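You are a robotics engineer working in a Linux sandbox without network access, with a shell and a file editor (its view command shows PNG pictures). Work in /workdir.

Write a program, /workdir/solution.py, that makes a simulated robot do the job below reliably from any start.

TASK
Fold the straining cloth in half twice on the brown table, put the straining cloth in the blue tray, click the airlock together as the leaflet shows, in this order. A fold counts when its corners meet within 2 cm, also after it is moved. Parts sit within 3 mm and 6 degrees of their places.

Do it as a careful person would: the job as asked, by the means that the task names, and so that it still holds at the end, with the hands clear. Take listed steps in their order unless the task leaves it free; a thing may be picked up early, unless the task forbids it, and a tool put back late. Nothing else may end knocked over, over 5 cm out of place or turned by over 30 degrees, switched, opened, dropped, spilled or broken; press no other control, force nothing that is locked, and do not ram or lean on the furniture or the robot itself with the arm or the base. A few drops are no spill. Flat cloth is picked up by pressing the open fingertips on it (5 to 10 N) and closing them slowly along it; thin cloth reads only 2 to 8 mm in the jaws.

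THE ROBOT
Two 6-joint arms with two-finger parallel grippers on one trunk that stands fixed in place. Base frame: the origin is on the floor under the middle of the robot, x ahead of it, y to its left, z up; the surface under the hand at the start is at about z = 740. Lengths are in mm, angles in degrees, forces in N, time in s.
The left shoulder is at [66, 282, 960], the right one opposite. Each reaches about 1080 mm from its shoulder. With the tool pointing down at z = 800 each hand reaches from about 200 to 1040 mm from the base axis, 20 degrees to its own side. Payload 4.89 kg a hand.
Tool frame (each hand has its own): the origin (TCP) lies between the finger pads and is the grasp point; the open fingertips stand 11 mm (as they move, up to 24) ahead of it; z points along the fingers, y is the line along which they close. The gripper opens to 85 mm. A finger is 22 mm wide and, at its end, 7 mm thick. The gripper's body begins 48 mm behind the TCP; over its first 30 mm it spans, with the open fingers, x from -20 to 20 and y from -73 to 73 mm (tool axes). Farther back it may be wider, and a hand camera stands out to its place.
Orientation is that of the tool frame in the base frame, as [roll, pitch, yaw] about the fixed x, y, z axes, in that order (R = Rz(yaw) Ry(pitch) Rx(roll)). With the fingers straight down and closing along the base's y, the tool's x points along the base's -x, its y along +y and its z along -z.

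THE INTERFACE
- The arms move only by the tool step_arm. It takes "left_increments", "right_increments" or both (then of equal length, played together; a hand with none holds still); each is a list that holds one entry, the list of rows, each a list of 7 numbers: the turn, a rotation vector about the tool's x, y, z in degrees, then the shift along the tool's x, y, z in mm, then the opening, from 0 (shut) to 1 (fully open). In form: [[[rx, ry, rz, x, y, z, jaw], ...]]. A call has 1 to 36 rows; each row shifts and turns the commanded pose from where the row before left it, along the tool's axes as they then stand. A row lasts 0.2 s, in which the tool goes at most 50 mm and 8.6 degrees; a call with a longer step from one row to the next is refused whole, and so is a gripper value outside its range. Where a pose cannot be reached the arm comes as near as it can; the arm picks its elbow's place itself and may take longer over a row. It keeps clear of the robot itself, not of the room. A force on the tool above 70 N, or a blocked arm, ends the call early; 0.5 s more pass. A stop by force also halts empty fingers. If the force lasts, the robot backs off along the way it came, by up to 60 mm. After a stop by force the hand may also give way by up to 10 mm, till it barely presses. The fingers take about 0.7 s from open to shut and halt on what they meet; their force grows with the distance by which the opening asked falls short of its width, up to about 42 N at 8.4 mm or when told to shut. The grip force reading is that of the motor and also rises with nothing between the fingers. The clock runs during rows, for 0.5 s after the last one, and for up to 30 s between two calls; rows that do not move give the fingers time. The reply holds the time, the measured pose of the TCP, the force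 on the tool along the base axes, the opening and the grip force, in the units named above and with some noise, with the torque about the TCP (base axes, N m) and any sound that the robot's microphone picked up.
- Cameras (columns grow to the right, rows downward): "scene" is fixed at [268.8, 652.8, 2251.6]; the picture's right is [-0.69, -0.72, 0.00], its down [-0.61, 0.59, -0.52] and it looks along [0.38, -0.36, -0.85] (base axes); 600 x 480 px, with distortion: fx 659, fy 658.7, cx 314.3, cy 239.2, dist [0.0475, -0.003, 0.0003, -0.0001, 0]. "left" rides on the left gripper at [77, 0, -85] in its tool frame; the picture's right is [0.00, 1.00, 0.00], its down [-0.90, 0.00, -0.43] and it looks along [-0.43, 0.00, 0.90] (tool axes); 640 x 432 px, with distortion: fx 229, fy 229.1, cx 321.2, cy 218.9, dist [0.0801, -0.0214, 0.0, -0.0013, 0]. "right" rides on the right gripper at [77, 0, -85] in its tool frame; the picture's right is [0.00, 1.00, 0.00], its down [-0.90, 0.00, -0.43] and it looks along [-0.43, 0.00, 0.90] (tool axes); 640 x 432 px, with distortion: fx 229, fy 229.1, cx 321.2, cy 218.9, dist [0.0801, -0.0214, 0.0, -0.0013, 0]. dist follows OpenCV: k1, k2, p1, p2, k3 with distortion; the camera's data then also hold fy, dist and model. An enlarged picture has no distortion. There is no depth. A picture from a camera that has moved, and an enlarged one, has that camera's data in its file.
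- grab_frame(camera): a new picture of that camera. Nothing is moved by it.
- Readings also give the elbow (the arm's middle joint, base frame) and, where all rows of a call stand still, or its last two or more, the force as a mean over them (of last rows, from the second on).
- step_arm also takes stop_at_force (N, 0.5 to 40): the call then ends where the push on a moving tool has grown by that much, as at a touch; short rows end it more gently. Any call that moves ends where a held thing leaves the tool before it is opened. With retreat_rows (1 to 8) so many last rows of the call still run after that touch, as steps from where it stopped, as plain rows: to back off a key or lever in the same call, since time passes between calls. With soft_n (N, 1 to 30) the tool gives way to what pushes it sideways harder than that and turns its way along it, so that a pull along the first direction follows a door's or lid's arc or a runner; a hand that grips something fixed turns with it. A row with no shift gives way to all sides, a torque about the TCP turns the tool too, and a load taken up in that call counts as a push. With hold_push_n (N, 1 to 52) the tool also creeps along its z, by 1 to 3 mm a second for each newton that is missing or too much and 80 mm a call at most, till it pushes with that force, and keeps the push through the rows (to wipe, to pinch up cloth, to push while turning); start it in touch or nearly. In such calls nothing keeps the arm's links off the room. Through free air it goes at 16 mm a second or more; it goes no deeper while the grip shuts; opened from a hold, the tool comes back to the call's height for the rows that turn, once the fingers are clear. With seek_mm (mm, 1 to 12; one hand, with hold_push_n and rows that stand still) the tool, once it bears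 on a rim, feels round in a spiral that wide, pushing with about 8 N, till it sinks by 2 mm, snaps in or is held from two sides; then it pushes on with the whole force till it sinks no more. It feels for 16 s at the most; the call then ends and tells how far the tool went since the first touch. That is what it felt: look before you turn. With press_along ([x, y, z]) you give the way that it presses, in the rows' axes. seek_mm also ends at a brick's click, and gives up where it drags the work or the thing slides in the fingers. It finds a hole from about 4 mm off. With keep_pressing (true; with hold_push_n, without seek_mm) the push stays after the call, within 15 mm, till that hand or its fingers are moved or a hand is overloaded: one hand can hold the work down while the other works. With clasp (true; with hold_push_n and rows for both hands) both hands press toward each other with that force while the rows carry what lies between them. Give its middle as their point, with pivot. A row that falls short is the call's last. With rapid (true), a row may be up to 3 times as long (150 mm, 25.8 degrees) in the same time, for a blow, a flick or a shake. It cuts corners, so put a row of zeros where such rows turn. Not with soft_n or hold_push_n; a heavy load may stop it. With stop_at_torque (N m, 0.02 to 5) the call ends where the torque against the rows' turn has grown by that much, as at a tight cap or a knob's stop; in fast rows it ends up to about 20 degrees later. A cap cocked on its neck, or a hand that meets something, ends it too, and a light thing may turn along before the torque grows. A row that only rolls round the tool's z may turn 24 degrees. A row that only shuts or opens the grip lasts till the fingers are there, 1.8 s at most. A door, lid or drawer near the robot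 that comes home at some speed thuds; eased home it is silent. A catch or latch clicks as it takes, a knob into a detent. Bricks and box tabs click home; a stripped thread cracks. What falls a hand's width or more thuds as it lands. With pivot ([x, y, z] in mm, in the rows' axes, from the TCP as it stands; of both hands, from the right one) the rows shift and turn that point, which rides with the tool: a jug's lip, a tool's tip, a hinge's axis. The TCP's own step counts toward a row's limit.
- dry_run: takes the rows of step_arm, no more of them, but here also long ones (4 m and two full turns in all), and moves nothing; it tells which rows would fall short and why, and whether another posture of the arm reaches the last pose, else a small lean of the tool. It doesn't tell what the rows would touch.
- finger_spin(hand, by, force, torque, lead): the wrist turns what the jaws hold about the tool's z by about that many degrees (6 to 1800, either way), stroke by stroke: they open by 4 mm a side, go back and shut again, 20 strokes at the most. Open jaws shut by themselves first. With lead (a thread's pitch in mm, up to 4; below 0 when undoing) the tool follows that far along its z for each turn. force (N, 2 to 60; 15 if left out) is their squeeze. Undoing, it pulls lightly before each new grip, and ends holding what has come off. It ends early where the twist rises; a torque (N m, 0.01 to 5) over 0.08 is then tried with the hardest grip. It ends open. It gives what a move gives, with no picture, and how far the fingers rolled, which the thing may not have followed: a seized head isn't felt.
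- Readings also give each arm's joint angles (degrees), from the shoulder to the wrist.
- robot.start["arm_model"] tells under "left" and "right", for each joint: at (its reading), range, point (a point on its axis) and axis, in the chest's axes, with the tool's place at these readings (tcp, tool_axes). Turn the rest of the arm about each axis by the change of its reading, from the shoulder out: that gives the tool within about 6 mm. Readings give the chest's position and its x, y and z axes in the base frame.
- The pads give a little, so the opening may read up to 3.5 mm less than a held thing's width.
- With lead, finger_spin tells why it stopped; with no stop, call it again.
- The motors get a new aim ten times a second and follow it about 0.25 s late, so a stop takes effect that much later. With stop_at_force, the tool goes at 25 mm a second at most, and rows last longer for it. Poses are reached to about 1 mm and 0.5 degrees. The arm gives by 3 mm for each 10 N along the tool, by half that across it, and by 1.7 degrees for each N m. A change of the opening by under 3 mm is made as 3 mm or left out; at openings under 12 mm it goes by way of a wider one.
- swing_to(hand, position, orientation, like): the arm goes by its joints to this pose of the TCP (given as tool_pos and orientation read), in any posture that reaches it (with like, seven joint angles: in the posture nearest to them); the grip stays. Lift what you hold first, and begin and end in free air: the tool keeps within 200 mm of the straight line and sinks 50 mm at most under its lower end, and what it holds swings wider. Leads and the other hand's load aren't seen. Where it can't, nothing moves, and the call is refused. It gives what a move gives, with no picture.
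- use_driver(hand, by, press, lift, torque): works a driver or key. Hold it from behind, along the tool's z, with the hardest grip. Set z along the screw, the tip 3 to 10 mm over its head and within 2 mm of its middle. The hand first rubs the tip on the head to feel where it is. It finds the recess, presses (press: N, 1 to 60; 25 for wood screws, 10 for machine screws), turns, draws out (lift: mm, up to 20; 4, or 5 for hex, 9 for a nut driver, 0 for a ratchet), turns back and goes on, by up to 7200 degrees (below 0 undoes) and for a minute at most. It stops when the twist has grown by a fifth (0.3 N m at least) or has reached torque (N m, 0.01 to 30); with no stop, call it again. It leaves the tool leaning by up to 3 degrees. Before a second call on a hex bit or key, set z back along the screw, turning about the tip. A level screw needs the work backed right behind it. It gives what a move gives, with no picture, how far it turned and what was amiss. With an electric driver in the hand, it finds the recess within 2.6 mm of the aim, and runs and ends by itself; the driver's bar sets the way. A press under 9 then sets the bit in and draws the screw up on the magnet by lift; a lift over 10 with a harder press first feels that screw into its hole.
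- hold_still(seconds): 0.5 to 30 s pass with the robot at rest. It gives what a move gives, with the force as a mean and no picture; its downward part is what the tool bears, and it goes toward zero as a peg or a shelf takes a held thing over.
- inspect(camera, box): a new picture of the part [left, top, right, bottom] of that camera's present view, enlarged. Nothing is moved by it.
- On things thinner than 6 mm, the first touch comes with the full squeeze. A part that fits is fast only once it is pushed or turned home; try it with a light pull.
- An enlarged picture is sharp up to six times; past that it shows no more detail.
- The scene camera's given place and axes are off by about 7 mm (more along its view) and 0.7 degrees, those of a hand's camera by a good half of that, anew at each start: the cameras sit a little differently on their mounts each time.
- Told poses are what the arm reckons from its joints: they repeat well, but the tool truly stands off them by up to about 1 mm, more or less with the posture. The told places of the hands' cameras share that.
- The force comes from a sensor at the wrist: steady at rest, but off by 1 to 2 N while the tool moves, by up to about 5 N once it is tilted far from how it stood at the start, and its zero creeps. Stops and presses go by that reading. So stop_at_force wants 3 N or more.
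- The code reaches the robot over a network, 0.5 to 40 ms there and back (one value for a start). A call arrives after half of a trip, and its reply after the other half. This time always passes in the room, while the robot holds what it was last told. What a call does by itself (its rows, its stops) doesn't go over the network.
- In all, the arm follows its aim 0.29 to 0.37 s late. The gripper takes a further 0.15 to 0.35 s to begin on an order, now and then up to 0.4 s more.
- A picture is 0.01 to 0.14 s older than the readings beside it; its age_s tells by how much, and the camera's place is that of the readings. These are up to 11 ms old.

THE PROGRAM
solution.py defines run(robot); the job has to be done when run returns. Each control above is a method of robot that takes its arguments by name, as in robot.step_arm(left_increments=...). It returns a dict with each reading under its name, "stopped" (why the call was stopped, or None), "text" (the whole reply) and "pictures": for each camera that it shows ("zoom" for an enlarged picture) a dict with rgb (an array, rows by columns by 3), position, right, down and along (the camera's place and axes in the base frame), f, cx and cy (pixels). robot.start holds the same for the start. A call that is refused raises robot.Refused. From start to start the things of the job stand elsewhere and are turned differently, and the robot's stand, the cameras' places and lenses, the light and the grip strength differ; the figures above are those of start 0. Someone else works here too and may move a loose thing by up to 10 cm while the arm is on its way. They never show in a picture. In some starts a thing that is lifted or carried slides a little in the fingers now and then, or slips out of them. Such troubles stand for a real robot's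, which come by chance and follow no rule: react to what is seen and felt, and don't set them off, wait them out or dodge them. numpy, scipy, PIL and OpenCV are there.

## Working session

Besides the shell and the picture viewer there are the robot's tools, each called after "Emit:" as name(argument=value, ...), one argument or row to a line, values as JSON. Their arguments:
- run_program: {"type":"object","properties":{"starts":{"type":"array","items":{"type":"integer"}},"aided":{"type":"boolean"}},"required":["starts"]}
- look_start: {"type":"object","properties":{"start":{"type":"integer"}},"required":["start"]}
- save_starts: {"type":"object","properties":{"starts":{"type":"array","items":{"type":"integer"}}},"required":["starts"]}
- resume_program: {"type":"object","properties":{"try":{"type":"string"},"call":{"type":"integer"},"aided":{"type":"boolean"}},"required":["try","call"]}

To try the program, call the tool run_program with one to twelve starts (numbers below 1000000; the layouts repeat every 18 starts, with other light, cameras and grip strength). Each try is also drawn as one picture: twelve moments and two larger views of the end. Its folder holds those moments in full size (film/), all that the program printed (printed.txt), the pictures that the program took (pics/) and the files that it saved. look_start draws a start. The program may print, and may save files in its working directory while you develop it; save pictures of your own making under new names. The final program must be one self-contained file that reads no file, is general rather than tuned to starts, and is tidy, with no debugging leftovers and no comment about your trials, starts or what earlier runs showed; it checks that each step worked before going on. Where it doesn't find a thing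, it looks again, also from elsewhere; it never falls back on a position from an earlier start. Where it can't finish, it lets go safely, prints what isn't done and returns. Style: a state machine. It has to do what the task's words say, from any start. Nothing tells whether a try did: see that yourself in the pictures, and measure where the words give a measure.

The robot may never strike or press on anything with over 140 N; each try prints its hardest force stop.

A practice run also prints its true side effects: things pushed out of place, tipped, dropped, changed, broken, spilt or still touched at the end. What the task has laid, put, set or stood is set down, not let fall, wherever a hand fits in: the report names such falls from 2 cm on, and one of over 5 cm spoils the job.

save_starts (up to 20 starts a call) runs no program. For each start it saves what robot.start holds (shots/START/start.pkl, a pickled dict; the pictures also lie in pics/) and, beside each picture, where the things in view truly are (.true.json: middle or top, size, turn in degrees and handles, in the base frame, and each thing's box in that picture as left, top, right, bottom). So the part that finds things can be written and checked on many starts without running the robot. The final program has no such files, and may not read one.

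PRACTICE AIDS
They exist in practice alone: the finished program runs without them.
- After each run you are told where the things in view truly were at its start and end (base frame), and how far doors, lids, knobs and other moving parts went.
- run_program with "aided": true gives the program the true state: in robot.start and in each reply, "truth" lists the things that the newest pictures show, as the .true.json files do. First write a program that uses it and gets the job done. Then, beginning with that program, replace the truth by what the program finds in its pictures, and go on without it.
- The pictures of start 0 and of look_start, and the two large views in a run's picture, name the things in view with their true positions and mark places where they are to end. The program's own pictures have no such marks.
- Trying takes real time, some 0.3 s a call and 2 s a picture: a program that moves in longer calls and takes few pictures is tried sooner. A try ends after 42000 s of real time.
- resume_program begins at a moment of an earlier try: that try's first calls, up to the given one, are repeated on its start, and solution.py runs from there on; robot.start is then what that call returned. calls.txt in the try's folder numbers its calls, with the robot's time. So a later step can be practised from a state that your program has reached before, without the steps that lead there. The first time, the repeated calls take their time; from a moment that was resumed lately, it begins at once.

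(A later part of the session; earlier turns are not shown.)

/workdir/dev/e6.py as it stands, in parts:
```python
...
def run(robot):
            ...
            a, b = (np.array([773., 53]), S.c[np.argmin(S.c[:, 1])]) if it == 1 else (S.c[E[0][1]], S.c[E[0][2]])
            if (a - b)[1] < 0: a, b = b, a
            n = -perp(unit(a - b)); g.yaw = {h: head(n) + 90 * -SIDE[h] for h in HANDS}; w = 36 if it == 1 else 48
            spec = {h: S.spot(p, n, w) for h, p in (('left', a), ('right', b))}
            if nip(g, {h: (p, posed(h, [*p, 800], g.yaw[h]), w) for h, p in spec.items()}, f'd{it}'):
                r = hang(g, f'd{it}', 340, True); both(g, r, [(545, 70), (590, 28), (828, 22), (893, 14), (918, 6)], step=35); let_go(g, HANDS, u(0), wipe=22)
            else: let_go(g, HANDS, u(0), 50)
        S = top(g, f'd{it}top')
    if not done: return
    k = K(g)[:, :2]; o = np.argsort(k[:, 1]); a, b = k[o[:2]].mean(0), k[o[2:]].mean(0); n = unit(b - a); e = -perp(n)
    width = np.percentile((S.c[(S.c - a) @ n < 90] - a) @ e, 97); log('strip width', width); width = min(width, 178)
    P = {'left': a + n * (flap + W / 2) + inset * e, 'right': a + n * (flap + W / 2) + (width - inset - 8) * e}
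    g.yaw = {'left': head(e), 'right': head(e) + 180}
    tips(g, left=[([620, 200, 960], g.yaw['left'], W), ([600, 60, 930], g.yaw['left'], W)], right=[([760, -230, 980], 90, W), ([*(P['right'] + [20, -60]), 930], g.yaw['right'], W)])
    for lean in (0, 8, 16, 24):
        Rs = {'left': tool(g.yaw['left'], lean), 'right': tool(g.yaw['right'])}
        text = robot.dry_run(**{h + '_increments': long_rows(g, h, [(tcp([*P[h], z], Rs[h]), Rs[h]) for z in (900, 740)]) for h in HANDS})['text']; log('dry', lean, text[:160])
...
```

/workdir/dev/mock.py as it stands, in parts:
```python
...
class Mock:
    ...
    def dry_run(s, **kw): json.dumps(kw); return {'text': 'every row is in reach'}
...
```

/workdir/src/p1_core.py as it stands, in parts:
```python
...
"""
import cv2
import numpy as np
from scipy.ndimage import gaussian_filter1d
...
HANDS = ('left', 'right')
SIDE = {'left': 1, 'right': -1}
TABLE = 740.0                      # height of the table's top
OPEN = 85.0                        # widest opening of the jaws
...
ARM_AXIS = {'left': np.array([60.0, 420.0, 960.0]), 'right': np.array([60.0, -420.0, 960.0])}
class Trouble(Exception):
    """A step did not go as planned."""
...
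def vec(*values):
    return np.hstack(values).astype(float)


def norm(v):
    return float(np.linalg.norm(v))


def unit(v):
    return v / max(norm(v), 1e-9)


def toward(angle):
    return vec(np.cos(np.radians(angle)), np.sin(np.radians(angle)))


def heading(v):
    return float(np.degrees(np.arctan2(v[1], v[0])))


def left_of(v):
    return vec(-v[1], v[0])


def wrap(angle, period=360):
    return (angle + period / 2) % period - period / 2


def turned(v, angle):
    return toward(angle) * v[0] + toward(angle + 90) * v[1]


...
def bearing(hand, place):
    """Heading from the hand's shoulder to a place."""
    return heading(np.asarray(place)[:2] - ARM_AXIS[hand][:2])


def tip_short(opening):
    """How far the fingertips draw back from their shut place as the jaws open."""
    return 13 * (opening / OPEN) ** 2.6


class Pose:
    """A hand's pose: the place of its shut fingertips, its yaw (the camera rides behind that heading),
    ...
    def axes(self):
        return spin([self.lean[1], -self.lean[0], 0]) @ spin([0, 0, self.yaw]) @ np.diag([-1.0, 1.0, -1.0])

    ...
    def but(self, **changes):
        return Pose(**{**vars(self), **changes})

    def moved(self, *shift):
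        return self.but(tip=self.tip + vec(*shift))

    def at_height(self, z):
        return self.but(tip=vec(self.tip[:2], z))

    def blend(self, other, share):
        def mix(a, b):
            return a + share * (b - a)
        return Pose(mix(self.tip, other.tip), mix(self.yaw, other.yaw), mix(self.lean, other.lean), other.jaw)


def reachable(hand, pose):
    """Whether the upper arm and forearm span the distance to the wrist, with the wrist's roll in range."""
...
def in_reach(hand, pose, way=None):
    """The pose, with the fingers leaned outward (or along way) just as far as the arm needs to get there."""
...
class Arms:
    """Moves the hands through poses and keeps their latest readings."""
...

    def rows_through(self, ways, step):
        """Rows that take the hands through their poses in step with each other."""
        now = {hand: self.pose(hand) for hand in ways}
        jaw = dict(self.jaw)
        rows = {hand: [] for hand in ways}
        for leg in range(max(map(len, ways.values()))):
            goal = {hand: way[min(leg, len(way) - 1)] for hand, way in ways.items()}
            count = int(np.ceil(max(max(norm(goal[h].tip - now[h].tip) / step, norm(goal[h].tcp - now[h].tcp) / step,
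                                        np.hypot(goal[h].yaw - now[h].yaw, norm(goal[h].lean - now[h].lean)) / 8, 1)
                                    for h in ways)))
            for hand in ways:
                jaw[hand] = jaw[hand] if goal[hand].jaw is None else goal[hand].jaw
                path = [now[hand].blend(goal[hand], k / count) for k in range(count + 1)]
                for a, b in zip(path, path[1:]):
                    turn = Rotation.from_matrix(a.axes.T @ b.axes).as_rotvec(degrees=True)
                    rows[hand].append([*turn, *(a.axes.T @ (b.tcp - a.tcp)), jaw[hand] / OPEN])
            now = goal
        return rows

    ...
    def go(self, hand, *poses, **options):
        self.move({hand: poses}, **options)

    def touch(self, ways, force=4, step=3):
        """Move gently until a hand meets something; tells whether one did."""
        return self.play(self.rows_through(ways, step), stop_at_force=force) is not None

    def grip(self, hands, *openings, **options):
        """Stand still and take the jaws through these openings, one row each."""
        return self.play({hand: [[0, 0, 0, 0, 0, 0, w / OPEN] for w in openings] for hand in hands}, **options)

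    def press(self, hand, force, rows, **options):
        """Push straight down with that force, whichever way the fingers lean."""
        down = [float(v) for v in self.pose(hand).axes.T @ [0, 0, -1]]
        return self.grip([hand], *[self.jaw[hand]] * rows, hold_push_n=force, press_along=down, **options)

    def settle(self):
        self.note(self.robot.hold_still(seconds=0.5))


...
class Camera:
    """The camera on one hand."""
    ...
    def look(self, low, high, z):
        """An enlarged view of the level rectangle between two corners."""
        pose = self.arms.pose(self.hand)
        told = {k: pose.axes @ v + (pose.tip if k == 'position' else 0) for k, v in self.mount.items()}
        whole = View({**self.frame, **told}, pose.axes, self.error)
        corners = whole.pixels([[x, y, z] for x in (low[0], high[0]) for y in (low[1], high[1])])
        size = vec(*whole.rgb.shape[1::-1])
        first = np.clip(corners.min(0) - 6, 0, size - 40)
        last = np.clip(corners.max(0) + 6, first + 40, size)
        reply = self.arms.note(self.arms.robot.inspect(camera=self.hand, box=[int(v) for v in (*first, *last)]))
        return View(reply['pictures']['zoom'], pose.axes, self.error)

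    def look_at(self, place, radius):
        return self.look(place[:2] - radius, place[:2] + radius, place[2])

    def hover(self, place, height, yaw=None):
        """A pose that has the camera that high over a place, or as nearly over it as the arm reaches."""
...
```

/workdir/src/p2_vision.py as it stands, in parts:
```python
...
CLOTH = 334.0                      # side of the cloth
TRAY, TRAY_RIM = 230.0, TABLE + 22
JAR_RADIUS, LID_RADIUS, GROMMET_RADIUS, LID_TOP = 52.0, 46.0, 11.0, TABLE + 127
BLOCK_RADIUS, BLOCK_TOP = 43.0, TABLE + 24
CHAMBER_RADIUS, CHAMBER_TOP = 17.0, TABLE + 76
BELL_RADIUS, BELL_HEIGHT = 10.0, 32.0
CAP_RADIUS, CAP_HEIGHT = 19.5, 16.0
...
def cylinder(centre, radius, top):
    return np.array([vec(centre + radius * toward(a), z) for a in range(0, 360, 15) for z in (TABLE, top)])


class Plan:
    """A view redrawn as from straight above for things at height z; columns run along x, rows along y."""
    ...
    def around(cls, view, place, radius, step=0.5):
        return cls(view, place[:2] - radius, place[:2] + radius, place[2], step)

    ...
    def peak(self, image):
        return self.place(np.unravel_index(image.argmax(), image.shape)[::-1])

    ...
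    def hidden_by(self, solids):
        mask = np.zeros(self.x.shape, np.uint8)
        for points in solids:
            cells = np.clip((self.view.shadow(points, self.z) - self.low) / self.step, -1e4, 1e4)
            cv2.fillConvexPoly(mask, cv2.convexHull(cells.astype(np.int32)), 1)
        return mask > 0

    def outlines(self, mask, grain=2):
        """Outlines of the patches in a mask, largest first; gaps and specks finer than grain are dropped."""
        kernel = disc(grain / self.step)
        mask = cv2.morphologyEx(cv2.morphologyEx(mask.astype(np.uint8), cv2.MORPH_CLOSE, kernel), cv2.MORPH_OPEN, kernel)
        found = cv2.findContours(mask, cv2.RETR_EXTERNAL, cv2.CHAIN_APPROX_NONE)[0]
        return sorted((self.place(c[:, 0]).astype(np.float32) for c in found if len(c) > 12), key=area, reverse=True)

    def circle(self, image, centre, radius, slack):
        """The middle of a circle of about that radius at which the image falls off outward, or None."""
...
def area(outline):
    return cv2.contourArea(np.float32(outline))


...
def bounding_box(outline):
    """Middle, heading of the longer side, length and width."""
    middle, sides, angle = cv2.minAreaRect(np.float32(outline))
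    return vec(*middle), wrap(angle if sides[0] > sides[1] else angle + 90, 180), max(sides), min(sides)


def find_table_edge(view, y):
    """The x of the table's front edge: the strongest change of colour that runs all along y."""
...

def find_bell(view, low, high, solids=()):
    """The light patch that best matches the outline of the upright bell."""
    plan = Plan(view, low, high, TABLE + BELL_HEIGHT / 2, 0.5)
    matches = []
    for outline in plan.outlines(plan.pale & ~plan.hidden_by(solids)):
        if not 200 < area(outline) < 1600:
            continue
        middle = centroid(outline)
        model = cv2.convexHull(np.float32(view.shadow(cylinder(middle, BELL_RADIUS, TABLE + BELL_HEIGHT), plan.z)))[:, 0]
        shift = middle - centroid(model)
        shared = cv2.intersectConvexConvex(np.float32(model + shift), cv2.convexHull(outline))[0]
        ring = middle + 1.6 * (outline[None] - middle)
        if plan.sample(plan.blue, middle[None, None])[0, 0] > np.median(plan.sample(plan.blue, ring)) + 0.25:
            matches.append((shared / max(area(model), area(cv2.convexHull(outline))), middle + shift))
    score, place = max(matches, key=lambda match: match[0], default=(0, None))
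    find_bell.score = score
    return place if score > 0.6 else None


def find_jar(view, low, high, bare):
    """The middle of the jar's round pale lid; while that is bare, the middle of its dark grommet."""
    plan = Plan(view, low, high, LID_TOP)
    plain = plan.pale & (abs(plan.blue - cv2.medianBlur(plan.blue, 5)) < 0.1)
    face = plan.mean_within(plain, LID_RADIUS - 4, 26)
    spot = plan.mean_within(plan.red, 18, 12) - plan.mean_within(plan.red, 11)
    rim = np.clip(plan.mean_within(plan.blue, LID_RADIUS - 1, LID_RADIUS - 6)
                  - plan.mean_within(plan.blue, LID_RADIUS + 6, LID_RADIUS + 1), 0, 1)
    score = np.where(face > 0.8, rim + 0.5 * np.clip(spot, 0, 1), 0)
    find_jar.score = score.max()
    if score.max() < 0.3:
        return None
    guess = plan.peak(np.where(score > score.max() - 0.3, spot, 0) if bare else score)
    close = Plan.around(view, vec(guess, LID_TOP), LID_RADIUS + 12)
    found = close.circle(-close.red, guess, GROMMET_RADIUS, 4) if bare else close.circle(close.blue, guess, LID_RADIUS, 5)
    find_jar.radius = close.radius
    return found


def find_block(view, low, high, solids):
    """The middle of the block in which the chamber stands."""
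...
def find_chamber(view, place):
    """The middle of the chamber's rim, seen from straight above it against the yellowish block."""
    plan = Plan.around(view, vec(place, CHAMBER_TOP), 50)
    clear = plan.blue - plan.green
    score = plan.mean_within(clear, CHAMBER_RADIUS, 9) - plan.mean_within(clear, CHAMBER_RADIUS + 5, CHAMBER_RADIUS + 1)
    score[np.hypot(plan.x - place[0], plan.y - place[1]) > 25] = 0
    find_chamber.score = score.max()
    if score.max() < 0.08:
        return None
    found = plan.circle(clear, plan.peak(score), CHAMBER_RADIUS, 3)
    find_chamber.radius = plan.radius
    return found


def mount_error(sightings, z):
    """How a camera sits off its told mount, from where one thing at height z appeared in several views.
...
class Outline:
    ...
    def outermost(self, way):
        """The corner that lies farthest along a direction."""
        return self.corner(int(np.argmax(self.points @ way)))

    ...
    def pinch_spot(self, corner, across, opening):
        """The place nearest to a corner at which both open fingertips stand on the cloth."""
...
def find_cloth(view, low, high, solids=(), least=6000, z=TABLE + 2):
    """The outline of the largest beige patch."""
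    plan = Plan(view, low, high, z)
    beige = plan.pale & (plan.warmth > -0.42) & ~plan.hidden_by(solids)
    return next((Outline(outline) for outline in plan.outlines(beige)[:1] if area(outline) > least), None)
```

```bash
cd /workdir; python3 - <<'E'
import re
p='src/p2_vision.py'; s=open(p).read()
s=re.sub(r'\n +(find_\w+\.(score|radius)|self\.radius) = [^\n]*','',s)
s=s.replace("""    found = close.circle(-close.red, guess, GROMMET_RADIUS, 4) if bare else close.circle(close.blue, guess, LID_RADIUS, 5)
    return found""","""    return close.circle(-close.red, guess, GROMMET_RADIUS, 4) if bare else close.circle(close.blue, guess, LID_RADIUS, 5)""")
s=s.replace("""    if score.max() < 0.08:
        return None
    found = plan.circle(clear, plan.peak(score), CHAMBER_RADIUS, 3)
    return found""","""    return plan.circle(clear, plan.peak(score), CHAMBER_RADIUS, 3) if score.max() > 0.08 else None""")
s=s.replace("def find_bell(view, low, high, solids=()):","def find_bell(view, low, high):").replace("plan.outlines(plan.pale & ~plan.hidden_by(solids)):\n        if not 200","plan.outlines(plan.pale):\n        if not 200")
open(p,'w').write(s)
p='src/p1_core.py'; s=open(p).read()
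s=s.replace("""        pose = self.arms.pose(self.hand)
        told =""","""        self.arms.settle()
        pose = self.arms.pose(self.hand)
        told =""")
s=s.replace("""    def blend(self, other, share):""","""    def standing(self, z):
        \"\"\"The pose at the height that puts the lowest corner of the fingertips at z.\"\"\"
        return self.at_height(z + abs(self.axes[2]) @ (11, self.jaw / 2 + 7, -tip_short(self.jaw)))

    def hull(self):
        \"\"\"Points on the outside of the fingers, the gripper's body and the camera.\"\"\"
        boxes = ((11, self.jaw / 2 + 8, 0), (20, 45 + self.jaw / 3, -70), (36, 36, -100))
        points = [(a * x, b * y, z) for x, y, z in boxes for a in (-1, 0, 1) for b in (-1, 0, 1)]
        points += [(x, y, -88) for x in (60, 80, 100) for y in (-25, 0, 25)]
        return self.tip + np.array(points) @ self.axes.T

    def blend(self, other, share):""")
s=s.replace("""    def touch(self, ways, force=4, step=3):""","""    def can_move(self, ways):
        \"\"\"Whether the arms could take these poses without falling short or meeting each other.\"\"\"
        rows = self.rows_through(ways, step=2000, turn=180)
        reply = self.robot.dry_run(**{hand + '_increments': [np.array(each).tolist()] for hand, each in rows.items()})
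        return 'every row' in reply['text']

    def touch(self, ways, force=4, step=3):""")
s=s.replace("def rows_through(self, ways, step):","def rows_through(self, ways, step, turn=8):")
s=s.replace("norm(goal[h].lean - now[h].lean)) / 8, 1)","norm(goal[h].lean - now[h].lean)) / turn, 1)")
s=s.replace("""                    turn = Rotation.from_matrix(a.axes.T @ b.axes).as_rotvec(degrees=True)
                    rows[hand].append([*turn, ""","""                    rotation = Rotation.from_matrix(a.axes.T @ b.axes).as_rotvec(degrees=True)
                    rows[hand].append([*rotation, """)
s=s.replace("import cv2\n","from collections import Counter, namedtuple\n\nimport cv2\n")
open(p,'w').write(s)
E
cat > src/p3_job.py <<'E'


# ---------------------------------------------------------------- at the table

TRAVEL = TABLE + 215               # fingertips at this height pass over everything
REST = {'left': Pose((640, 330, 990), -20), 'right': Pose((640, -400, 990), 0)}
# Each hand's share of the table, and the places from which its camera looks over it.
REGION = {'left': ((560, -20), (1120, 480)), 'right': ((560, -620), (1180, 110))}
LOOKOUTS = {'left': ((770, 230, 1105), (690, 100, 1060), (820, 340, 1060)),
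            'right': ((820, -260, 1105), (780, -80, 1060), (860, -440, 1060))}


class Bench:
    """What is known of the table, and how the hands look for things and get about."""

    def __init__(self, robot):
        self.arms = Arms(robot)
        self.camera = {hand: Camera(self.arms, hand) for hand in HANDS}
        self.place = {}            # where each thing was last seen

    def travel(self, height=TRAVEL, **goals):
        """Take hands up, across and down to their goals."""
        def above(hand, pose):
            return in_reach(hand, pose.at_height(max(pose.tip[2], height)))

        ways = {hand: [above(hand, self.arms.pose(hand)), above(hand, goal), goal] for hand, goal in goals.items()}
        if any(norm(self.arms.pose(hand).tip - goal.tip) + abs(self.arms.pose(hand).yaw - goal.yaw) > 3
               or goal.jaw not in (None, self.arms.jaw[hand]) for hand, goal in goals.items()):
            self.arms.move(ways)

    def use(self, hand, goal):
        """Take one hand to a goal, with the other out of its way."""
        self.travel(**{other: REST[other] for other in HANDS if other != hand})
        self.travel(**{hand: goal})

    def search(self, hand, name, find):
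        """Look over a hand's share of the table from one lookout after another, until find gives something."""
        for lookout in LOOKOUTS[hand]:
            self.use(hand, in_reach(hand, Pose(lookout)))
            found = find(self.camera[hand].look(*REGION[hand], TABLE), *REGION[hand])
            if found is not None:
                return found
        raise Trouble(f'the {name} is not to be seen')

    def look_down(self, hand, place, height, radius, find, yaw=None):
        """Look at a place from straight above it; gives the view and what find makes of it."""
        self.use(hand, self.camera[hand].hover(place, height, yaw))
        view = self.camera[hand].look_at(place, radius)
        return view, find(view, place[:2] - radius, place[:2] + radius)

    def locate(self, hand, name, z, radius, find, height=220):
        """Where a thing is now, seen from close by. Someone may have moved it since it was last seen."""
        for reach, turn in ((0, 0), (115, 0), (0, 0), (115, 45), (0, 45), (115, -45), (0, -45)):
            place = vec(self.place[name], z)
            found = self.look_down(hand, place, height, radius + reach, find, bearing(hand, place) + turn)[1]
            if found is not None:
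                self.place[name] = found
                if not reach and norm(found - place[:2]) < 20:
                    return found
        raise Trouble(f'the {name} is not where it was')

    def calibrate(self, hand, name, z, radius, find, height):
        """Find how a camera sits on its hand by looking at one thing with the hand turned three ways."""
        self.camera[hand].error = np.zeros(6)
        place = vec(self.place[name], z)
        sightings = [self.look_down(hand, place, height, radius, find, bearing(hand, place) + SIDE[hand] * turn)
                     for turn in (-90, 0, 90)]
        if any(found is None for _, found in sightings):
            raise Trouble(f'the {name} was lost from sight')
        error, disagreement = mount_error(sightings, z)
        if disagreement > 1.5:
            raise Trouble(f'the views of the {name} disagree')
        self.camera[hand].error = error

    def locate_tray(self):
        return self.search('right', 'tray', find_tray)

    def locate_jar(self, bare):
        return self.locate('left', 'jar', LID_TOP, 75, lambda *scene: find_jar(*scene, bare), 215)

    def locate_chamber(self):
        def find(view, low, high):
            block = find_block(view, low, high, self.solids('jar'))
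            close = block is not None and norm(block - (low + high) / 2) < 20
            return find_chamber(view, block) if close else block

        return self.locate('left', 'chamber', CHAMBER_TOP, 85, find, 240)

    def obstacles(self, *names):
        shapes = {'jar': [(JAR_RADIUS, LID_TOP)], 'chamber': [(BLOCK_RADIUS, BLOCK_TOP), (CHAMBER_RADIUS, CHAMBER_TOP)],
                  'bell': [(BELL_RADIUS, TABLE + BELL_HEIGHT)]}
        return [(self.place[name], radius, top) for name in names for radius, top in shapes[name]]

    def solids(self, *names):
        return [cylinder(centre, radius + 5, top + 2) for centre, radius, top in self.obstacles(*names)]

    def clearance(self, pose, *names):
        """How far a hand in that pose stays from these things."""
        points = pose.hull()
        return min(np.maximum(np.linalg.norm(points[:, :2] - centre, axis=1) - radius, points[:, 2] - top).min()
                   for centre, radius, top in self.obstacles(*names))


# ---------------------------------------------------------------- handling the cloth

BITE = 19.0                        # how much of an overhanging edge goes between the fingers
HELD = 0.8                         # the jaws read more than this with cloth between them


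class ClothWork:
    """Ways of moving the cloth. It is laid out along a line that runs away from the robot."""

    def __init__(self, bench, edge):
        self.bench, self.arms, self.edge = bench, bench.arms, edge
        self.hold = {}             # for each hand that has the cloth: its y and its yaw

    @property
    def limit(self):
        """The cloth has to stay to the right of this y."""
        return min(self.bench.place['jar'][1] - JAR_RADIUS - 15, self.bench.place['chamber'][1] - BLOCK_RADIUS)

    @property
    def line(self):
        return float(np.clip(self.limit - 190, -150, -70))

    def see(self):
        """The cloth's outline."""
        low, high = (self.edge - 25, -350), (1010, 170)
        for x, aside in ((775, -60), (720, 10), (820, -150)):
            self.bench.travel(left=REST['left'], right=Pose((x, self.line + aside, 1076), jaw=OPEN))
            view = self.bench.camera['right'].look(low, high, TABLE)
            outline = find_cloth(view, low, high, self.bench.solids('jar', 'chamber', 'bell'))
            if outline:
                return outline
        raise Trouble('the cloth is not to be seen')

    def see_corners(self, near, far, way):
        """The left and right corners of the end that lies on the table between two x, while the other is held up."""
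        corners = []
        for hand, (y, _) in self.hold.items():
            low, high = (self.edge + near, y - 80), (self.edge + far, y + 70)
            view = self.bench.camera[hand].look(low, high, TABLE)
            outline = find_cloth(view, low, high, self.bench.solids('jar', 'chamber'), least=600)
            if not outline:
                raise Trouble("the cloth's lower end is not to be seen")
            corners.append(outline.outermost(vec(way, SIDE[hand])))
        return corners

    def check_hold(self):
        for hand in self.hold:
            if self.arms.width(hand) < HELD:
                raise Trouble(f'the {hand} hand has no cloth')

    def carry(self, *stations, step=35):
        """Take the cloth through stations: the way from the table's edge, the height and the fingers' forward lean."""
        self.arms.move({hand: [in_reach(hand, Pose((self.edge + x, y, TABLE + z), yaw, (lean, 0)), toward(0))
                               for x, z, lean in stations] for hand, (y, yaw) in self.hold.items()}, step=step)

    def release(self, opening, *shifts):
        """Open the jaws a little and wipe the fingers out of the cloth."""
        hands, self.hold = list(self.hold), {}
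        self.arms.grip(hands, opening)
        self.arms.move({hand: [in_reach(hand, self.arms.pose(hand).moved(x, 0, z), toward(0)) for x, z in shifts]
                        for hand in hands}, step=10)

    def draw_on(self, end):
        """Draw the hanging cloth onto the table over its edge, which strokes it flat, and let go."""
        self.carry((-50, 70, 0), (-5, 28, 0), (end - 90, 22, 0), (end - 25, 14, 0), (end, 7, 0))
        self.release(22, (22, 1), (22, 45))

    def pull_taut(self):
        """Part the hands until the cloth that hangs between them is straight."""
        poses = {hand: self.arms.pose(hand) for hand in HANDS}
        slack = min(80, 180 - norm(poses['left'].tip - poses['right'].tip) / 2)
        self.arms.touch({hand: [pose.moved(0, SIDE[hand] * slack, 0)] for hand, pose in poses.items()}, 3, step=4)
        self.centre_hold(norm(self.arms.pose('left').tip - self.arms.pose('right').tip) / 2 - 6)
        self.carry((-50, poses['left'].tip[2] - TABLE, 0))

    def centre_hold(self, half):
        """Centre the hands on the line, as far as that keeps the left one and its camera off the jar."""
        middle = min(self.line, self.limit - half - (40 if self.hold['left'][1] > 0 else 100))
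        self.hold = {hand: (middle + SIDE[hand] * half, yaw) for hand, (_, yaw) in self.hold.items()}

    def pinch_pose(self, hand, outline, corner, other, yaw, opening):
        """A pose for a pinch as near to a corner as the jar and the chamber allow, or None."""
        for inset in range(0, 91, 15):
            spot = outline.pinch_spot(corner + inset * unit(other - corner), toward(yaw + 90), opening)
            pose = Pose(vec(spot, TABLE + 20), yaw, jaw=opening)
            if not any(reachable(hand, pose.but(lean=lean * toward(bearing(hand, spot)))) for lean in (0, 10, 20)):
                return None
            pose = in_reach(hand, pose).standing(TABLE + 2.5)
            if self.bench.clearance(pose, 'jar', 'chamber') > 10:
                return pose
        return None

    def plan_pinch(self, outline, edges, opening):
        """Poses that pinch both ends of the first of these edges that the hands can take, closing across it."""
        for edge in edges:
            for left, right in ((edge.left, edge.right), (edge.right, edge.left)):
                facing = heading(left_of(right - left))
                for sides in ((90, 90), (-90, 90), (90, -90))[edge.length < 220:2 + (edge.length > 300)]:
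                    poses = {hand: self.pinch_pose(hand, outline, corner, other, facing + side, opening)
                             for hand, corner, other, side in zip(HANDS, (left, right), (right, left), sides)}
                    if abs(facing) < 115 and all(poses.values()) and self.arms.can_move(
                            {hand: [in_reach(hand, pose.at_height(TRAVEL)), pose] for hand, pose in poses.items()}):
                        return poses
        raise Trouble('no edge of the cloth is within reach')

    def pinch(self, poses):
        """Press the open fingertips on the cloth and close them slowly along it."""
        self.bench.travel(**{hand: pose.moved(0, 0, 50) for hand, pose in poses.items()})
        self.arms.move({hand: [pose.moved(0, 0, z) for z in (20, 7, 0)] for hand, pose in poses.items()})
        for hand, pose in poses.items():
            self.arms.press(hand, 7, [pose.jaw, *np.linspace(pose.jaw, 12, int(pose.jaw - 7) // 5), 0, 0, 0, 0])
        self.arms.move({hand: [self.arms.pose(hand).moved(0, 0, 28)] for hand in poses}, step=15)
        if min(map(self.arms.width, poses)) < HELD:
            self.arms.move({hand: [pose.moved(0, 0, 6)] for hand, pose in poses.items()}, step=15)
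            raise Trouble('a pinch came up empty')

    def hang(self, height):
        """Lift the pinched cloth and bring it round till it hangs before the table's edge."""
        poses = {hand: self.arms.pose(hand) for hand in HANDS}
        span = (poses['left'].tip - poses['right'].tip)[:2]
        start, turn, half = poses['right'].tip[:2] + span / 2, wrap(90 - heading(span)), norm(span) / 2 - 2
        self.hold = {hand: (pose.tip[1], 90 * np.sign(pose.yaw + turn)) for hand, pose in poses.items()}
        self.centre_hold(half)
        goal = vec(self.edge - 50, self.hold['right'][0] + half)

        def pose_at(hand, gone, turned_by, raised):
            tip = start + gone * (goal - start) + SIDE[hand] * half * unit(turned(span, turned_by * turn))
            yaw = poses[hand].yaw + turned_by * (self.hold[hand][1] - poses[hand].yaw)
            return in_reach(hand, Pose(vec(tip, TABLE + raised * height), yaw))

        stages = ((0, 0, 0.45), (0.15, 0.25, 0.75), (0.3, 0.5, 0.85), (0.45, 0.75, 0.92), (0.6, 1, 1), (1, 1, 1))
        self.arms.move({hand: [pose_at(hand, *stage) for stage in stages] for hand in HANDS})

    def slide(self, spots, yaw, opening, layers, pivot, track):
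        """Press open hands on the cloth and move it as one piece: the pivot goes through places, with turns."""
        def poses_at(place, turn):
            return {hand: in_reach(hand, Pose(vec(place + turned(spot - pivot, turn), TABLE), yaw + turn, jaw=opening))
                    .standing(TABLE + layers + 1) for hand, spot in spots.items()}

        poses = poses_at(pivot, 0)
        self.bench.travel(**{**REST, **{hand: pose.moved(0, 0, 25) for hand, pose in poses.items()}})
        self.arms.move({hand: [pose.moved(0, 0, 7), pose] for hand, pose in poses.items()})
        self.arms.grip(spots, *[opening] * 4, hold_push_n=4)
        sunk = {hand: self.arms.pose(hand).tip[2] - pose.tip[2] for hand, pose in poses.items()}
        self.arms.move({hand: [poses_at(*stage)[hand].moved(0, 0, sunk[hand]) for stage in track] for hand in spots},
                       step=14, hold_push_n=4)
        self.arms.move({hand: [self.arms.pose(hand).moved(*shift) for shift in ((0, 0, 20), (-20, 0, 110))]
                        for hand in spots}, step=25)

    def tow(self, spots, middle, inward, y, opening, layers, overhang=BITE + 2):
        """Slide the cloth till the side with that middle stands out over the table's edge, centred on y."""
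        way, turn = vec(self.edge - overhang, y) - middle, -heading(inward)
        track = [(middle + share * way, share * turn) for share in (0.25, 0.5, 0.75, 1)]
        self.slide(spots, heading(inward), opening, layers, middle, track)

    def take_overhang(self, hold, layers):
        """Take the side that stands out over the table's edge by its faces."""
        def approach(hand, y, yaw):
            aside, z = SIDE[hand] * (len(hold) - 1), 1 + layers / 2
            return [Pose((self.edge + x, y + wide * aside, TABLE + height), yaw, (lean, 0), 64)
                    for x, wide, height, lean in ((-25, 25, 150, 0), (-60, 12, 90, 35), (-50, 0, z, 58),
                                                  (-15, 0, z, 62), (-2, 0, z, 62))]

        self.bench.travel(TABLE + 150, **{hand: approach(hand, *each)[0] for hand, each in hold.items()})
        self.arms.move({hand: approach(hand, *each)[1:] for hand, each in hold.items()})
        self.arms.grip(hold, 0)
        if min(map(self.arms.width, hold)) < HELD:
            self.arms.grip(hold, 64)
            self.arms.move({hand: approach(hand, *each)[2::-1] for hand, each in hold.items()})
            raise Trouble('the overhanging side was missed')
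        self.hold = hold

    def lift_front(self, front):
        """Take the spread cloth by both corners of its front side and let it hang before the table."""
        along = left_of(front.inward)
        self.tow({'left': front.left + 48 * front.inward - 50 * along,
                  'right': front.right + 48 * front.inward + 50 * along}, front.middle, front.inward, self.line, 56, 1)
        self.take_overhang({hand: (self.line + SIDE[hand] * (front.length / 2 - 15), 90) for hand in HANDS}, 1)
        self.carry((-4, 30, 58), (-10, 120, 40), (-35, 260, 15), (-50, CLOTH + 20, 0), step=45)
        self.check_hold()

    def swing_over(self, crease, height, stations):
        """Take the held end on an arc about the crease to be; stations are the angle on it and the lean."""
        radius = CLOTH / 2 - BITE
        self.carry(*[(crease + radius * toward(angle)[0], height * radius * toward(angle)[1], lean)
                     for angle, lean in stations], step=25)

    def lay_end(self, corners, stations):
        """Bring the held end down on the corners of the other; stations are the way from them, height and lean."""
        middle, along = np.mean(corners, 0), unit(corners[0] - corners[1])
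        half = (self.hold['left'][0] - self.hold['right'][0]) / 2
        self.arms.move({hand: [in_reach(hand, Pose(vec(middle + SIDE[hand] * half * along - x * left_of(along),
                                                       TABLE + z), yaw, (lean, 0)), toward(0))
                               for x, z, lean in stations] for hand, (_, yaw) in self.hold.items()}, step=15)

    def put_down(self):
        """Lay down the cloth from wherever the hands have it."""
        if self.hold:
            self.arms.move({hand: [in_reach(hand, pose.at_height(max(pose.tip[2], TABLE + 200)))]
                            for hand in self.hold for pose in [self.arms.pose(hand)]})
            self.carry((-50, 340, 0))
            self.draw_on(290)


# ---------------------------------------------------------------- handling the airlock's parts

# top: of the part as it stands ready; bite: how far under its top the fingertips hold it;
# seated: its top once it is home; entry: how far it goes in; pressed_at: the opening that presses it home
Part = namedtuple('Part', 'name radius top bite seated entry pressed_at find')
CHAMBER = Part('chamber', CHAMBER_RADIUS, CHAMBER_TOP, 33, LID_TOP + 52, 17, 20, None)
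BELL = Part('bell', BELL_RADIUS, TABLE + BELL_HEIGHT, 9, LID_TOP + 55, 29, 0, find_bell)
CAP = Part('cap', CAP_RADIUS, TABLE + CAP_HEIGHT, 11, LID_TOP + 61, 7, 0, find_cap)


def astride(place, z, yaw, lean, jaw):
    """A pose with a finger on each side of an upright part, their lowest corner at z; they lean along the yaw."""
    return Pose(vec(place + 0.2 * lean * toward(yaw), z), yaw, lean * toward(yaw), jaw).standing(z)


def lean_for(hand, place, z):
    """The least outward lean with which a hand gets astride a place, up to that height."""
    for lean in range(0, 56, 2):
        if reachable(hand, astride(place, z, bearing(hand, place), lean, 20)):
            return lean
    raise Trouble(f'the {hand} hand cannot reach {np.round(place)}')


class PartWork:
    """Ways of moving the airlock's parts."""

    def __init__(self, bench):
        self.bench, self.arms = bench, bench.arms
        self.grasp = None          # the hand that holds a part, the part, and the pose in which it took it

    def locate(self, hand, part):
        if part is CHAMBER:
            return self.bench.locate_chamber()
        return self.bench.locate(hand, part.name, part.top, 50, part.find, 230)

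    def holding(self):
        if self.grasp and self.arms.width(self.grasp[0]) < 2 * self.grasp[1].radius - 3:
            self.grasp = None
        return self.grasp is not None

    def take(self, hand, part, pose):
        """Come down on a part, close on it and lift it clear."""
        wide = pose.but(jaw=2 * part.radius + 22)
        self.bench.travel(part.top + 45, **{hand: in_reach(hand, wide.moved(0, 0, part.top + 12 - pose.tip[2]))})
        if self.arms.touch({hand: [wide]}, 5, step=5):
            raise Trouble(f'the fingers met something on their way to the {part.name}')
        self.arms.grip([hand], 2 * part.radius - 5.5)
        if abs(self.arms.width(hand) - 2 * part.radius) > 2.5:
            self.arms.grip([hand], wide.jaw)
            raise Trouble(f'the {part.name} was missed')
        self.grasp = hand, part, pose.but(jaw=None)
        self.arms.go(hand, in_reach(hand, self.grasp[2].moved(0, 0, 40)), step=10)

    def set_down(self, pose):
        """Lower the held part till it stands, and let go."""
        hand, part, _ = self.grasp
        pose = pose.but(jaw=None)
        self.arms.go(hand, pose.moved(0, 0, 12), step=15)
        self.arms.touch({hand: [pose.moved(0, 0, -1.5)]}, 3)
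        self.let_go()

    def let_go(self):
        (hand, part, _), self.grasp = self.grasp, None
        self.arms.grip([hand], 2 * part.radius + 16)
        self.arms.go(hand, in_reach(hand, self.arms.pose(hand).moved(0, 0, 45)), step=15)

    def move(self, part, spot):
        """Set the bell or the cap on another spot with the right hand, carrying it low."""
        place = self.locate('right', part)
        lean = max(lean_for('right', each, TABLE + 45) for each in (place, spot))
        here, there = (astride(each, max(TABLE + 3, part.top - 20), bearing('right', each), lean, 2 * part.radius)
                       for each in (place, spot))
        self.take('right', part, here)
        self.arms.go('right', there.moved(0, 0, 40).but(jaw=None), step=30)
        self.set_down(there)
        self.bench.place[part.name] = spot

    def put_back(self):
        """Return a held part to where it was taken from."""
        if self.holding():
            hand, _, pose = self.grasp
            self.bench.travel(TRAVEL + 20 if hand == 'left' else 0, **{hand: in_reach(hand, pose.moved(0, 0, 40))})
            self.set_down(pose)


# ---------------------------------------------------------------- the job

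TRAY_ASIDE = vec(128, -470)        # the tray waits here, x from the table's edge, while the cloth needs the room
PARKING = [vec(x, y) for y in (-555, -480) for x in (905, 975, 1045)]


class Job:
    """The state machine. Each state does one step and gives the next state."""

    def __init__(self, robot):
        self.bench = Bench(robot)
        self.arms, self.parts, self.cloth = self.bench.arms, PartWork(self.bench), None
        self.tray_home = self.outline = self.front = self.last_spread = None
        self.folds = 0
        self.loose = [CHAMBER, BELL, CAP]
        self.undone = ['folding the cloth twice', 'laying it in the tray', 'putting the tray back',
                       'clicking the airlock together']

    # Getting ready

    def survey(self):
        bench, place = self.bench, self.bench.place
        place['jar'] = bench.search('left', 'jar', lambda *scene: find_jar(*scene, True))
        bench.calibrate('left', 'jar', LID_TOP, 70, lambda *scene: find_jar(*scene, True), 190)
        bench.locate_jar(True)
        place['chamber'] = bench.search('left', 'chamber', lambda *scene: find_block(*scene, bench.solids('jar')))
        place['cap'] = bench.search('right', 'cap', find_cap)
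        bench.calibrate('right', 'cap', TABLE + CAP_HEIGHT / 2, 50, find_cap, 260)
        place['bell'] = bench.search('right', 'bell', find_bell)
        self.tray_home = bench.locate_tray()
        edge = bench.search('right', "table's edge", lambda view, *_: find_table_edge(view, view.position[1]))
        self.cloth = ClothWork(bench, edge)
        return self.shift_tray

    def slide_tray(self, middle, angle):
        """Take the tray by its near wall and slide it, along the front of the table for the way across."""
        def at(place, turn):
            return Pose(vec(place - (TRAY / 2 - 2) * toward(turn), TABLE + 12), turn + 90)

        now, turn = self.bench.locate_tray()
        if norm(now - middle) < 12 and abs(turn - angle) < 5:
            return True
        self.bench.use('right', at(now, turn).moved(0, 0, 22).but(jaw=20))
        if self.arms.touch({'right': [at(now, turn)]}, 5):
            raise Trouble("the fingers met something at the tray's wall")
        self.arms.grip(['right'], 0)
        if self.arms.width('right') < HELD:
            raise Trouble("the tray's wall was missed")
        front = self.cloth.edge + TRAY_ASIDE[0]
        self.arms.go('right', at(vec(front, now[1]), 0), at(vec(front, middle[1]), 0), at(middle, angle), step=15)
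        self.arms.grip(['right'], 16)
        self.arms.go('right', at(middle, angle).moved(0, 0, 40), step=15)
        return False

    def shift_tray(self):
        there = self.slide_tray(TRAY_ASIDE + (self.cloth.edge, 0), 0)
        return self.park_parts if there else self.shift_tray

    def park_parts(self):
        def free_spot(view, *_):
            return next((spot for spot in PARKING for plan in [Plan.around(view, vec(spot, TABLE), 32, 1)]
                         if plan.seen.all() and np.mean(abs(plan.warmth) > 0.12) < 0.01), None)

        for part in (BELL, CAP):
            x, y = self.bench.place[part.name]
            if x < self.cloth.edge + 375 + part.radius and y > self.cloth.line - 220:
                self.parts.move(part, self.bench.search('right', 'free spot', free_spot))
        return self.assess_cloth

    # The cloth

    def assess_cloth(self):
        """Choose the next step from the way the cloth lies."""
        outline = self.outline = self.cloth.see()
        _, angle, length, width = bounding_box(outline.points)
        even = area(outline.points) > 0.86 * length * width and abs(width - CLOTH / 2) < 25
        if self.folds == 2 and even and length < CLOTH / 2 + 30:
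            self.undone.remove('folding the cloth twice')
            return self.put_in_tray
        if self.folds and even and abs(length - CLOTH) < 25:
            return self.second_fold if abs(angle) < 25 else self.turn_strip
        self.folds = 0
        front = self.front = next((edge for edge in outline.edges() if edge.inward[0] > 0.75), None)
        if front and front.clean and front.length > CLOTH - 10 and outline.cover > 0.72:
            return self.first_fold
        if front and front.length > 250 and outline.cover > 0.6 and self.last_spread == self.spread_by_pinch:
            return self.spread_by_front
        return self.spread_by_pinch

    def spread_by_pinch(self):
        """Pinch both ends of an edge and lay the cloth out from them."""
        edges, heaped = self.outline.edges(), self.outline.cover < 0.35
        if self.last_spread == self.spread_by_front:
            edges.sort(key=lambda edge: abs(edge.inward[0]) > 0.75)
        self.last_spread = self.spread_by_pinch
        self.cloth.pinch(self.cloth.plan_pinch(self.outline, edges[:6], 36 if heaped else 48))
        self.cloth.hang(350)
        self.cloth.pull_taut()
        self.cloth.draw_on(285 if heaped else 305)
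        return self.assess_cloth

    def spread_by_front(self):
        """Lay the cloth out anew from the corners of its front side."""
        self.last_spread = self.spread_by_front
        self.cloth.lift_front(self.front)
        self.cloth.pull_taut()
        self.cloth.draw_on(CLOTH - 8)
        return self.assess_cloth

    def first_fold(self):
        """Draw the lower half onto the table and bring the held half back over it."""
        cloth, crease = self.cloth, 38 + CLOTH / 2
        self.last_spread = self.spread_by_front
        cloth.lift_front(self.front)
        cloth.carry((-50, 80, 0), (-5, 32, 0), (165, 35, 0), (CLOTH - BITE, 85, 0))
        cloth.swing_over(crease, 0.85, ((65, 0), (90, 5), (115, 15), (135, 25)))
        cloth.check_hold()
        corners = cloth.see_corners(2, 95, -1)
        if norm(corners[0] - corners[1]) < CLOTH - 12:
            raise Trouble('a lower corner of the cloth is turned in')
        cloth.lay_end(corners, ((BITE + 24, 50, 42), (BITE + 9, 24, 50), (BITE + 6, 14, 50)))
        cloth.release(15, (-42, 4), (-60, 56))
        self.folds = 1
        return self.assess_cloth

    def turn_strip(self):
        """Turn the once folded cloth on the table till one of its ends faces the robot."""
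        middle, angle, _, _ = bounding_box(self.outline.points)
        along = toward(angle % 180)
        across, turn, y = -left_of(along), 180 - angle % 180, self.cloth.line - 15
        track = [(vec(self.cloth.edge + toward(gone) @ (CLOTH / 4, CLOTH / 2) + max(0, gone - 75), y),
                  turn * gone / 90) for gone in range(15, 91, 15)]
        spots = {'left': middle + 112 * along + 22 * across, 'right': middle - 112 * along - 38 * across}
        self.cloth.slide(spots, 70 - turn, 56, 2, middle, track)
        return self.assess_cloth

    def front_side(self):
        """The middle of the folded cloth's side that faces the robot, the way in from it, and its length."""
        middle, angle, _, _ = bounding_box(self.outline.points)
        inward = toward(wrap(angle, 90))
        depth, across = ((self.outline.points - middle) @ way for way in (inward, left_of(inward)))
        right, left = np.percentile(across[depth < depth.min() + 65], (3, 97))
        front = np.median(depth[(depth < 0) & (across > right + 10) & (across < left - 10)])
        return middle + front * inward + (left + right) / 2 * left_of(inward), inward, left - right

    def second_fold(self):
        """Lift the near end of the strip and bring it over onto the far end."""
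        cloth, y = self.cloth, self.cloth.line - 15
        middle, inward, width = self.front_side()
        cloth.tow({'right': middle + 48 * inward}, middle, inward, y, OPEN, 2)
        cloth.take_overhang({hand: (y + SIDE[hand] * (width / 2 - 18), -90 * SIDE[hand]) for hand in HANDS}, 2)
        cloth.carry((-4, 14, 62), (-40, 50, 58), (-75, 87, 50), step=25)
        cloth.swing_over(30, 0.9, ((120, 40), (90, 15), (65, 0)))
        cloth.check_hold()
        corners = cloth.see_corners(135, 260, 1)
        cloth.lay_end(corners, ((-BITE - 36, 62, -11), (-BITE - 18, 26, -20), (-BITE - 14, 13, -22)))
        cloth.release(22, (14, 4), (24, 27))
        self.folds = 2
        return self.assess_cloth

    def put_in_tray(self):
        """Take the folded cloth by its crease and draw it into the tray over the rim."""
        cloth = self.cloth
        tray, _ = self.bench.locate_tray()
        middle, inward, _ = self.front_side()
        cloth.tow({'right': middle + 60 * inward}, middle, inward, middle[1], OPEN, 4, BITE + 6)
        cloth.take_overhang({'right': (middle[1], 90)}, 4)
        cloth.carry((-4, 30, 58), (-20, 110, 35), (-50, 200, 0), step=30)
        cloth.hold, x = {'right': (tray[1], 90)}, tray[0] - cloth.edge
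        cloth.carry((-50, 200, 0), (-50, 90, 0), (x - 100, 50, 0), (x + 5, 40, 0), (x + 52, 24, -8), (x + 52, 18, -8),
                    step=28)
        cloth.check_hold()
        cloth.release(30, (8, 4), (12, 42))
        return self.check_tray

    def check_tray(self):
        tray, angle = self.bench.locate_tray()
        outline = self.bench.search('right', 'cloth', lambda view, *_: find_cloth(view, tray - 160, tray + 160))
        if max(abs((outline.points - tray) @ toward(angle + turn)).max() for turn in (0, 90)) > TRAY / 2:
            raise Trouble('the cloth is not wholly in the tray')
        self.undone.remove('laying it in the tray')
        return self.return_tray

    def return_tray(self):
        if not self.slide_tray(*self.tray_home):
            return self.return_tray
        self.undone.remove('putting the tray back')
        return self.take_part

    # The airlock

    def hand_over(self):
        """Bring the next part within the left hand's reach."""
        part = self.loose[0]
        self.bench.place[part.name] = self.bench.search('right', part.name, part.find)
        self.parts.move(part, vec(self.cloth.edge + 105, self.cloth.line + 60))
        return self.take_part

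    def take_part(self):
        """Pick up the next part with the lean that the left hand will need over the jar."""
        part = self.loose[0]
        if norm(self.bench.place[part.name] - ARM_AXIS['left'][:2]) > 930:
            return self.hand_over
        place = self.parts.locate('left', part)
        lean = max(lean_for('left', self.bench.place['jar'], TRAVEL), lean_for('left', place, TABLE + 90))
        poses = [astride(place, part.top - part.bite, bearing('left', place) + turn, lean, 2 * part.radius + 22)
                 for turn in (0, 30, -30, 60, -60, 90, -90)]
        pose = max((pose for pose in poses if reachable('left', pose)),
                   key=lambda pose: min(self.bench.clearance(pose, 'jar'), 20))
        self.parts.take('left', part, pose.but(jaw=2 * part.radius).standing(part.top - part.bite))
        return self.seat_part

    def seat_part(self):
        """Lower the held part into its place on the jar and let go."""
        if not self.parts.holding():
            return self.take_part
        _, part, taken = self.parts.grasp
        jar = self.bench.locate_jar(part is CHAMBER)
        lowest = part.seated - part.bite if part is not BELL else CHAMBER.seated + 1
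        home = astride(jar, lowest, bearing('left', jar), norm(taken.lean), 2 * part.radius).but(jaw=None)
        above = home.moved(0, 0, part.entry + 8)
        self.arms.go('left', in_reach('left', above.moved(0, 0, 18)), above, step=20)
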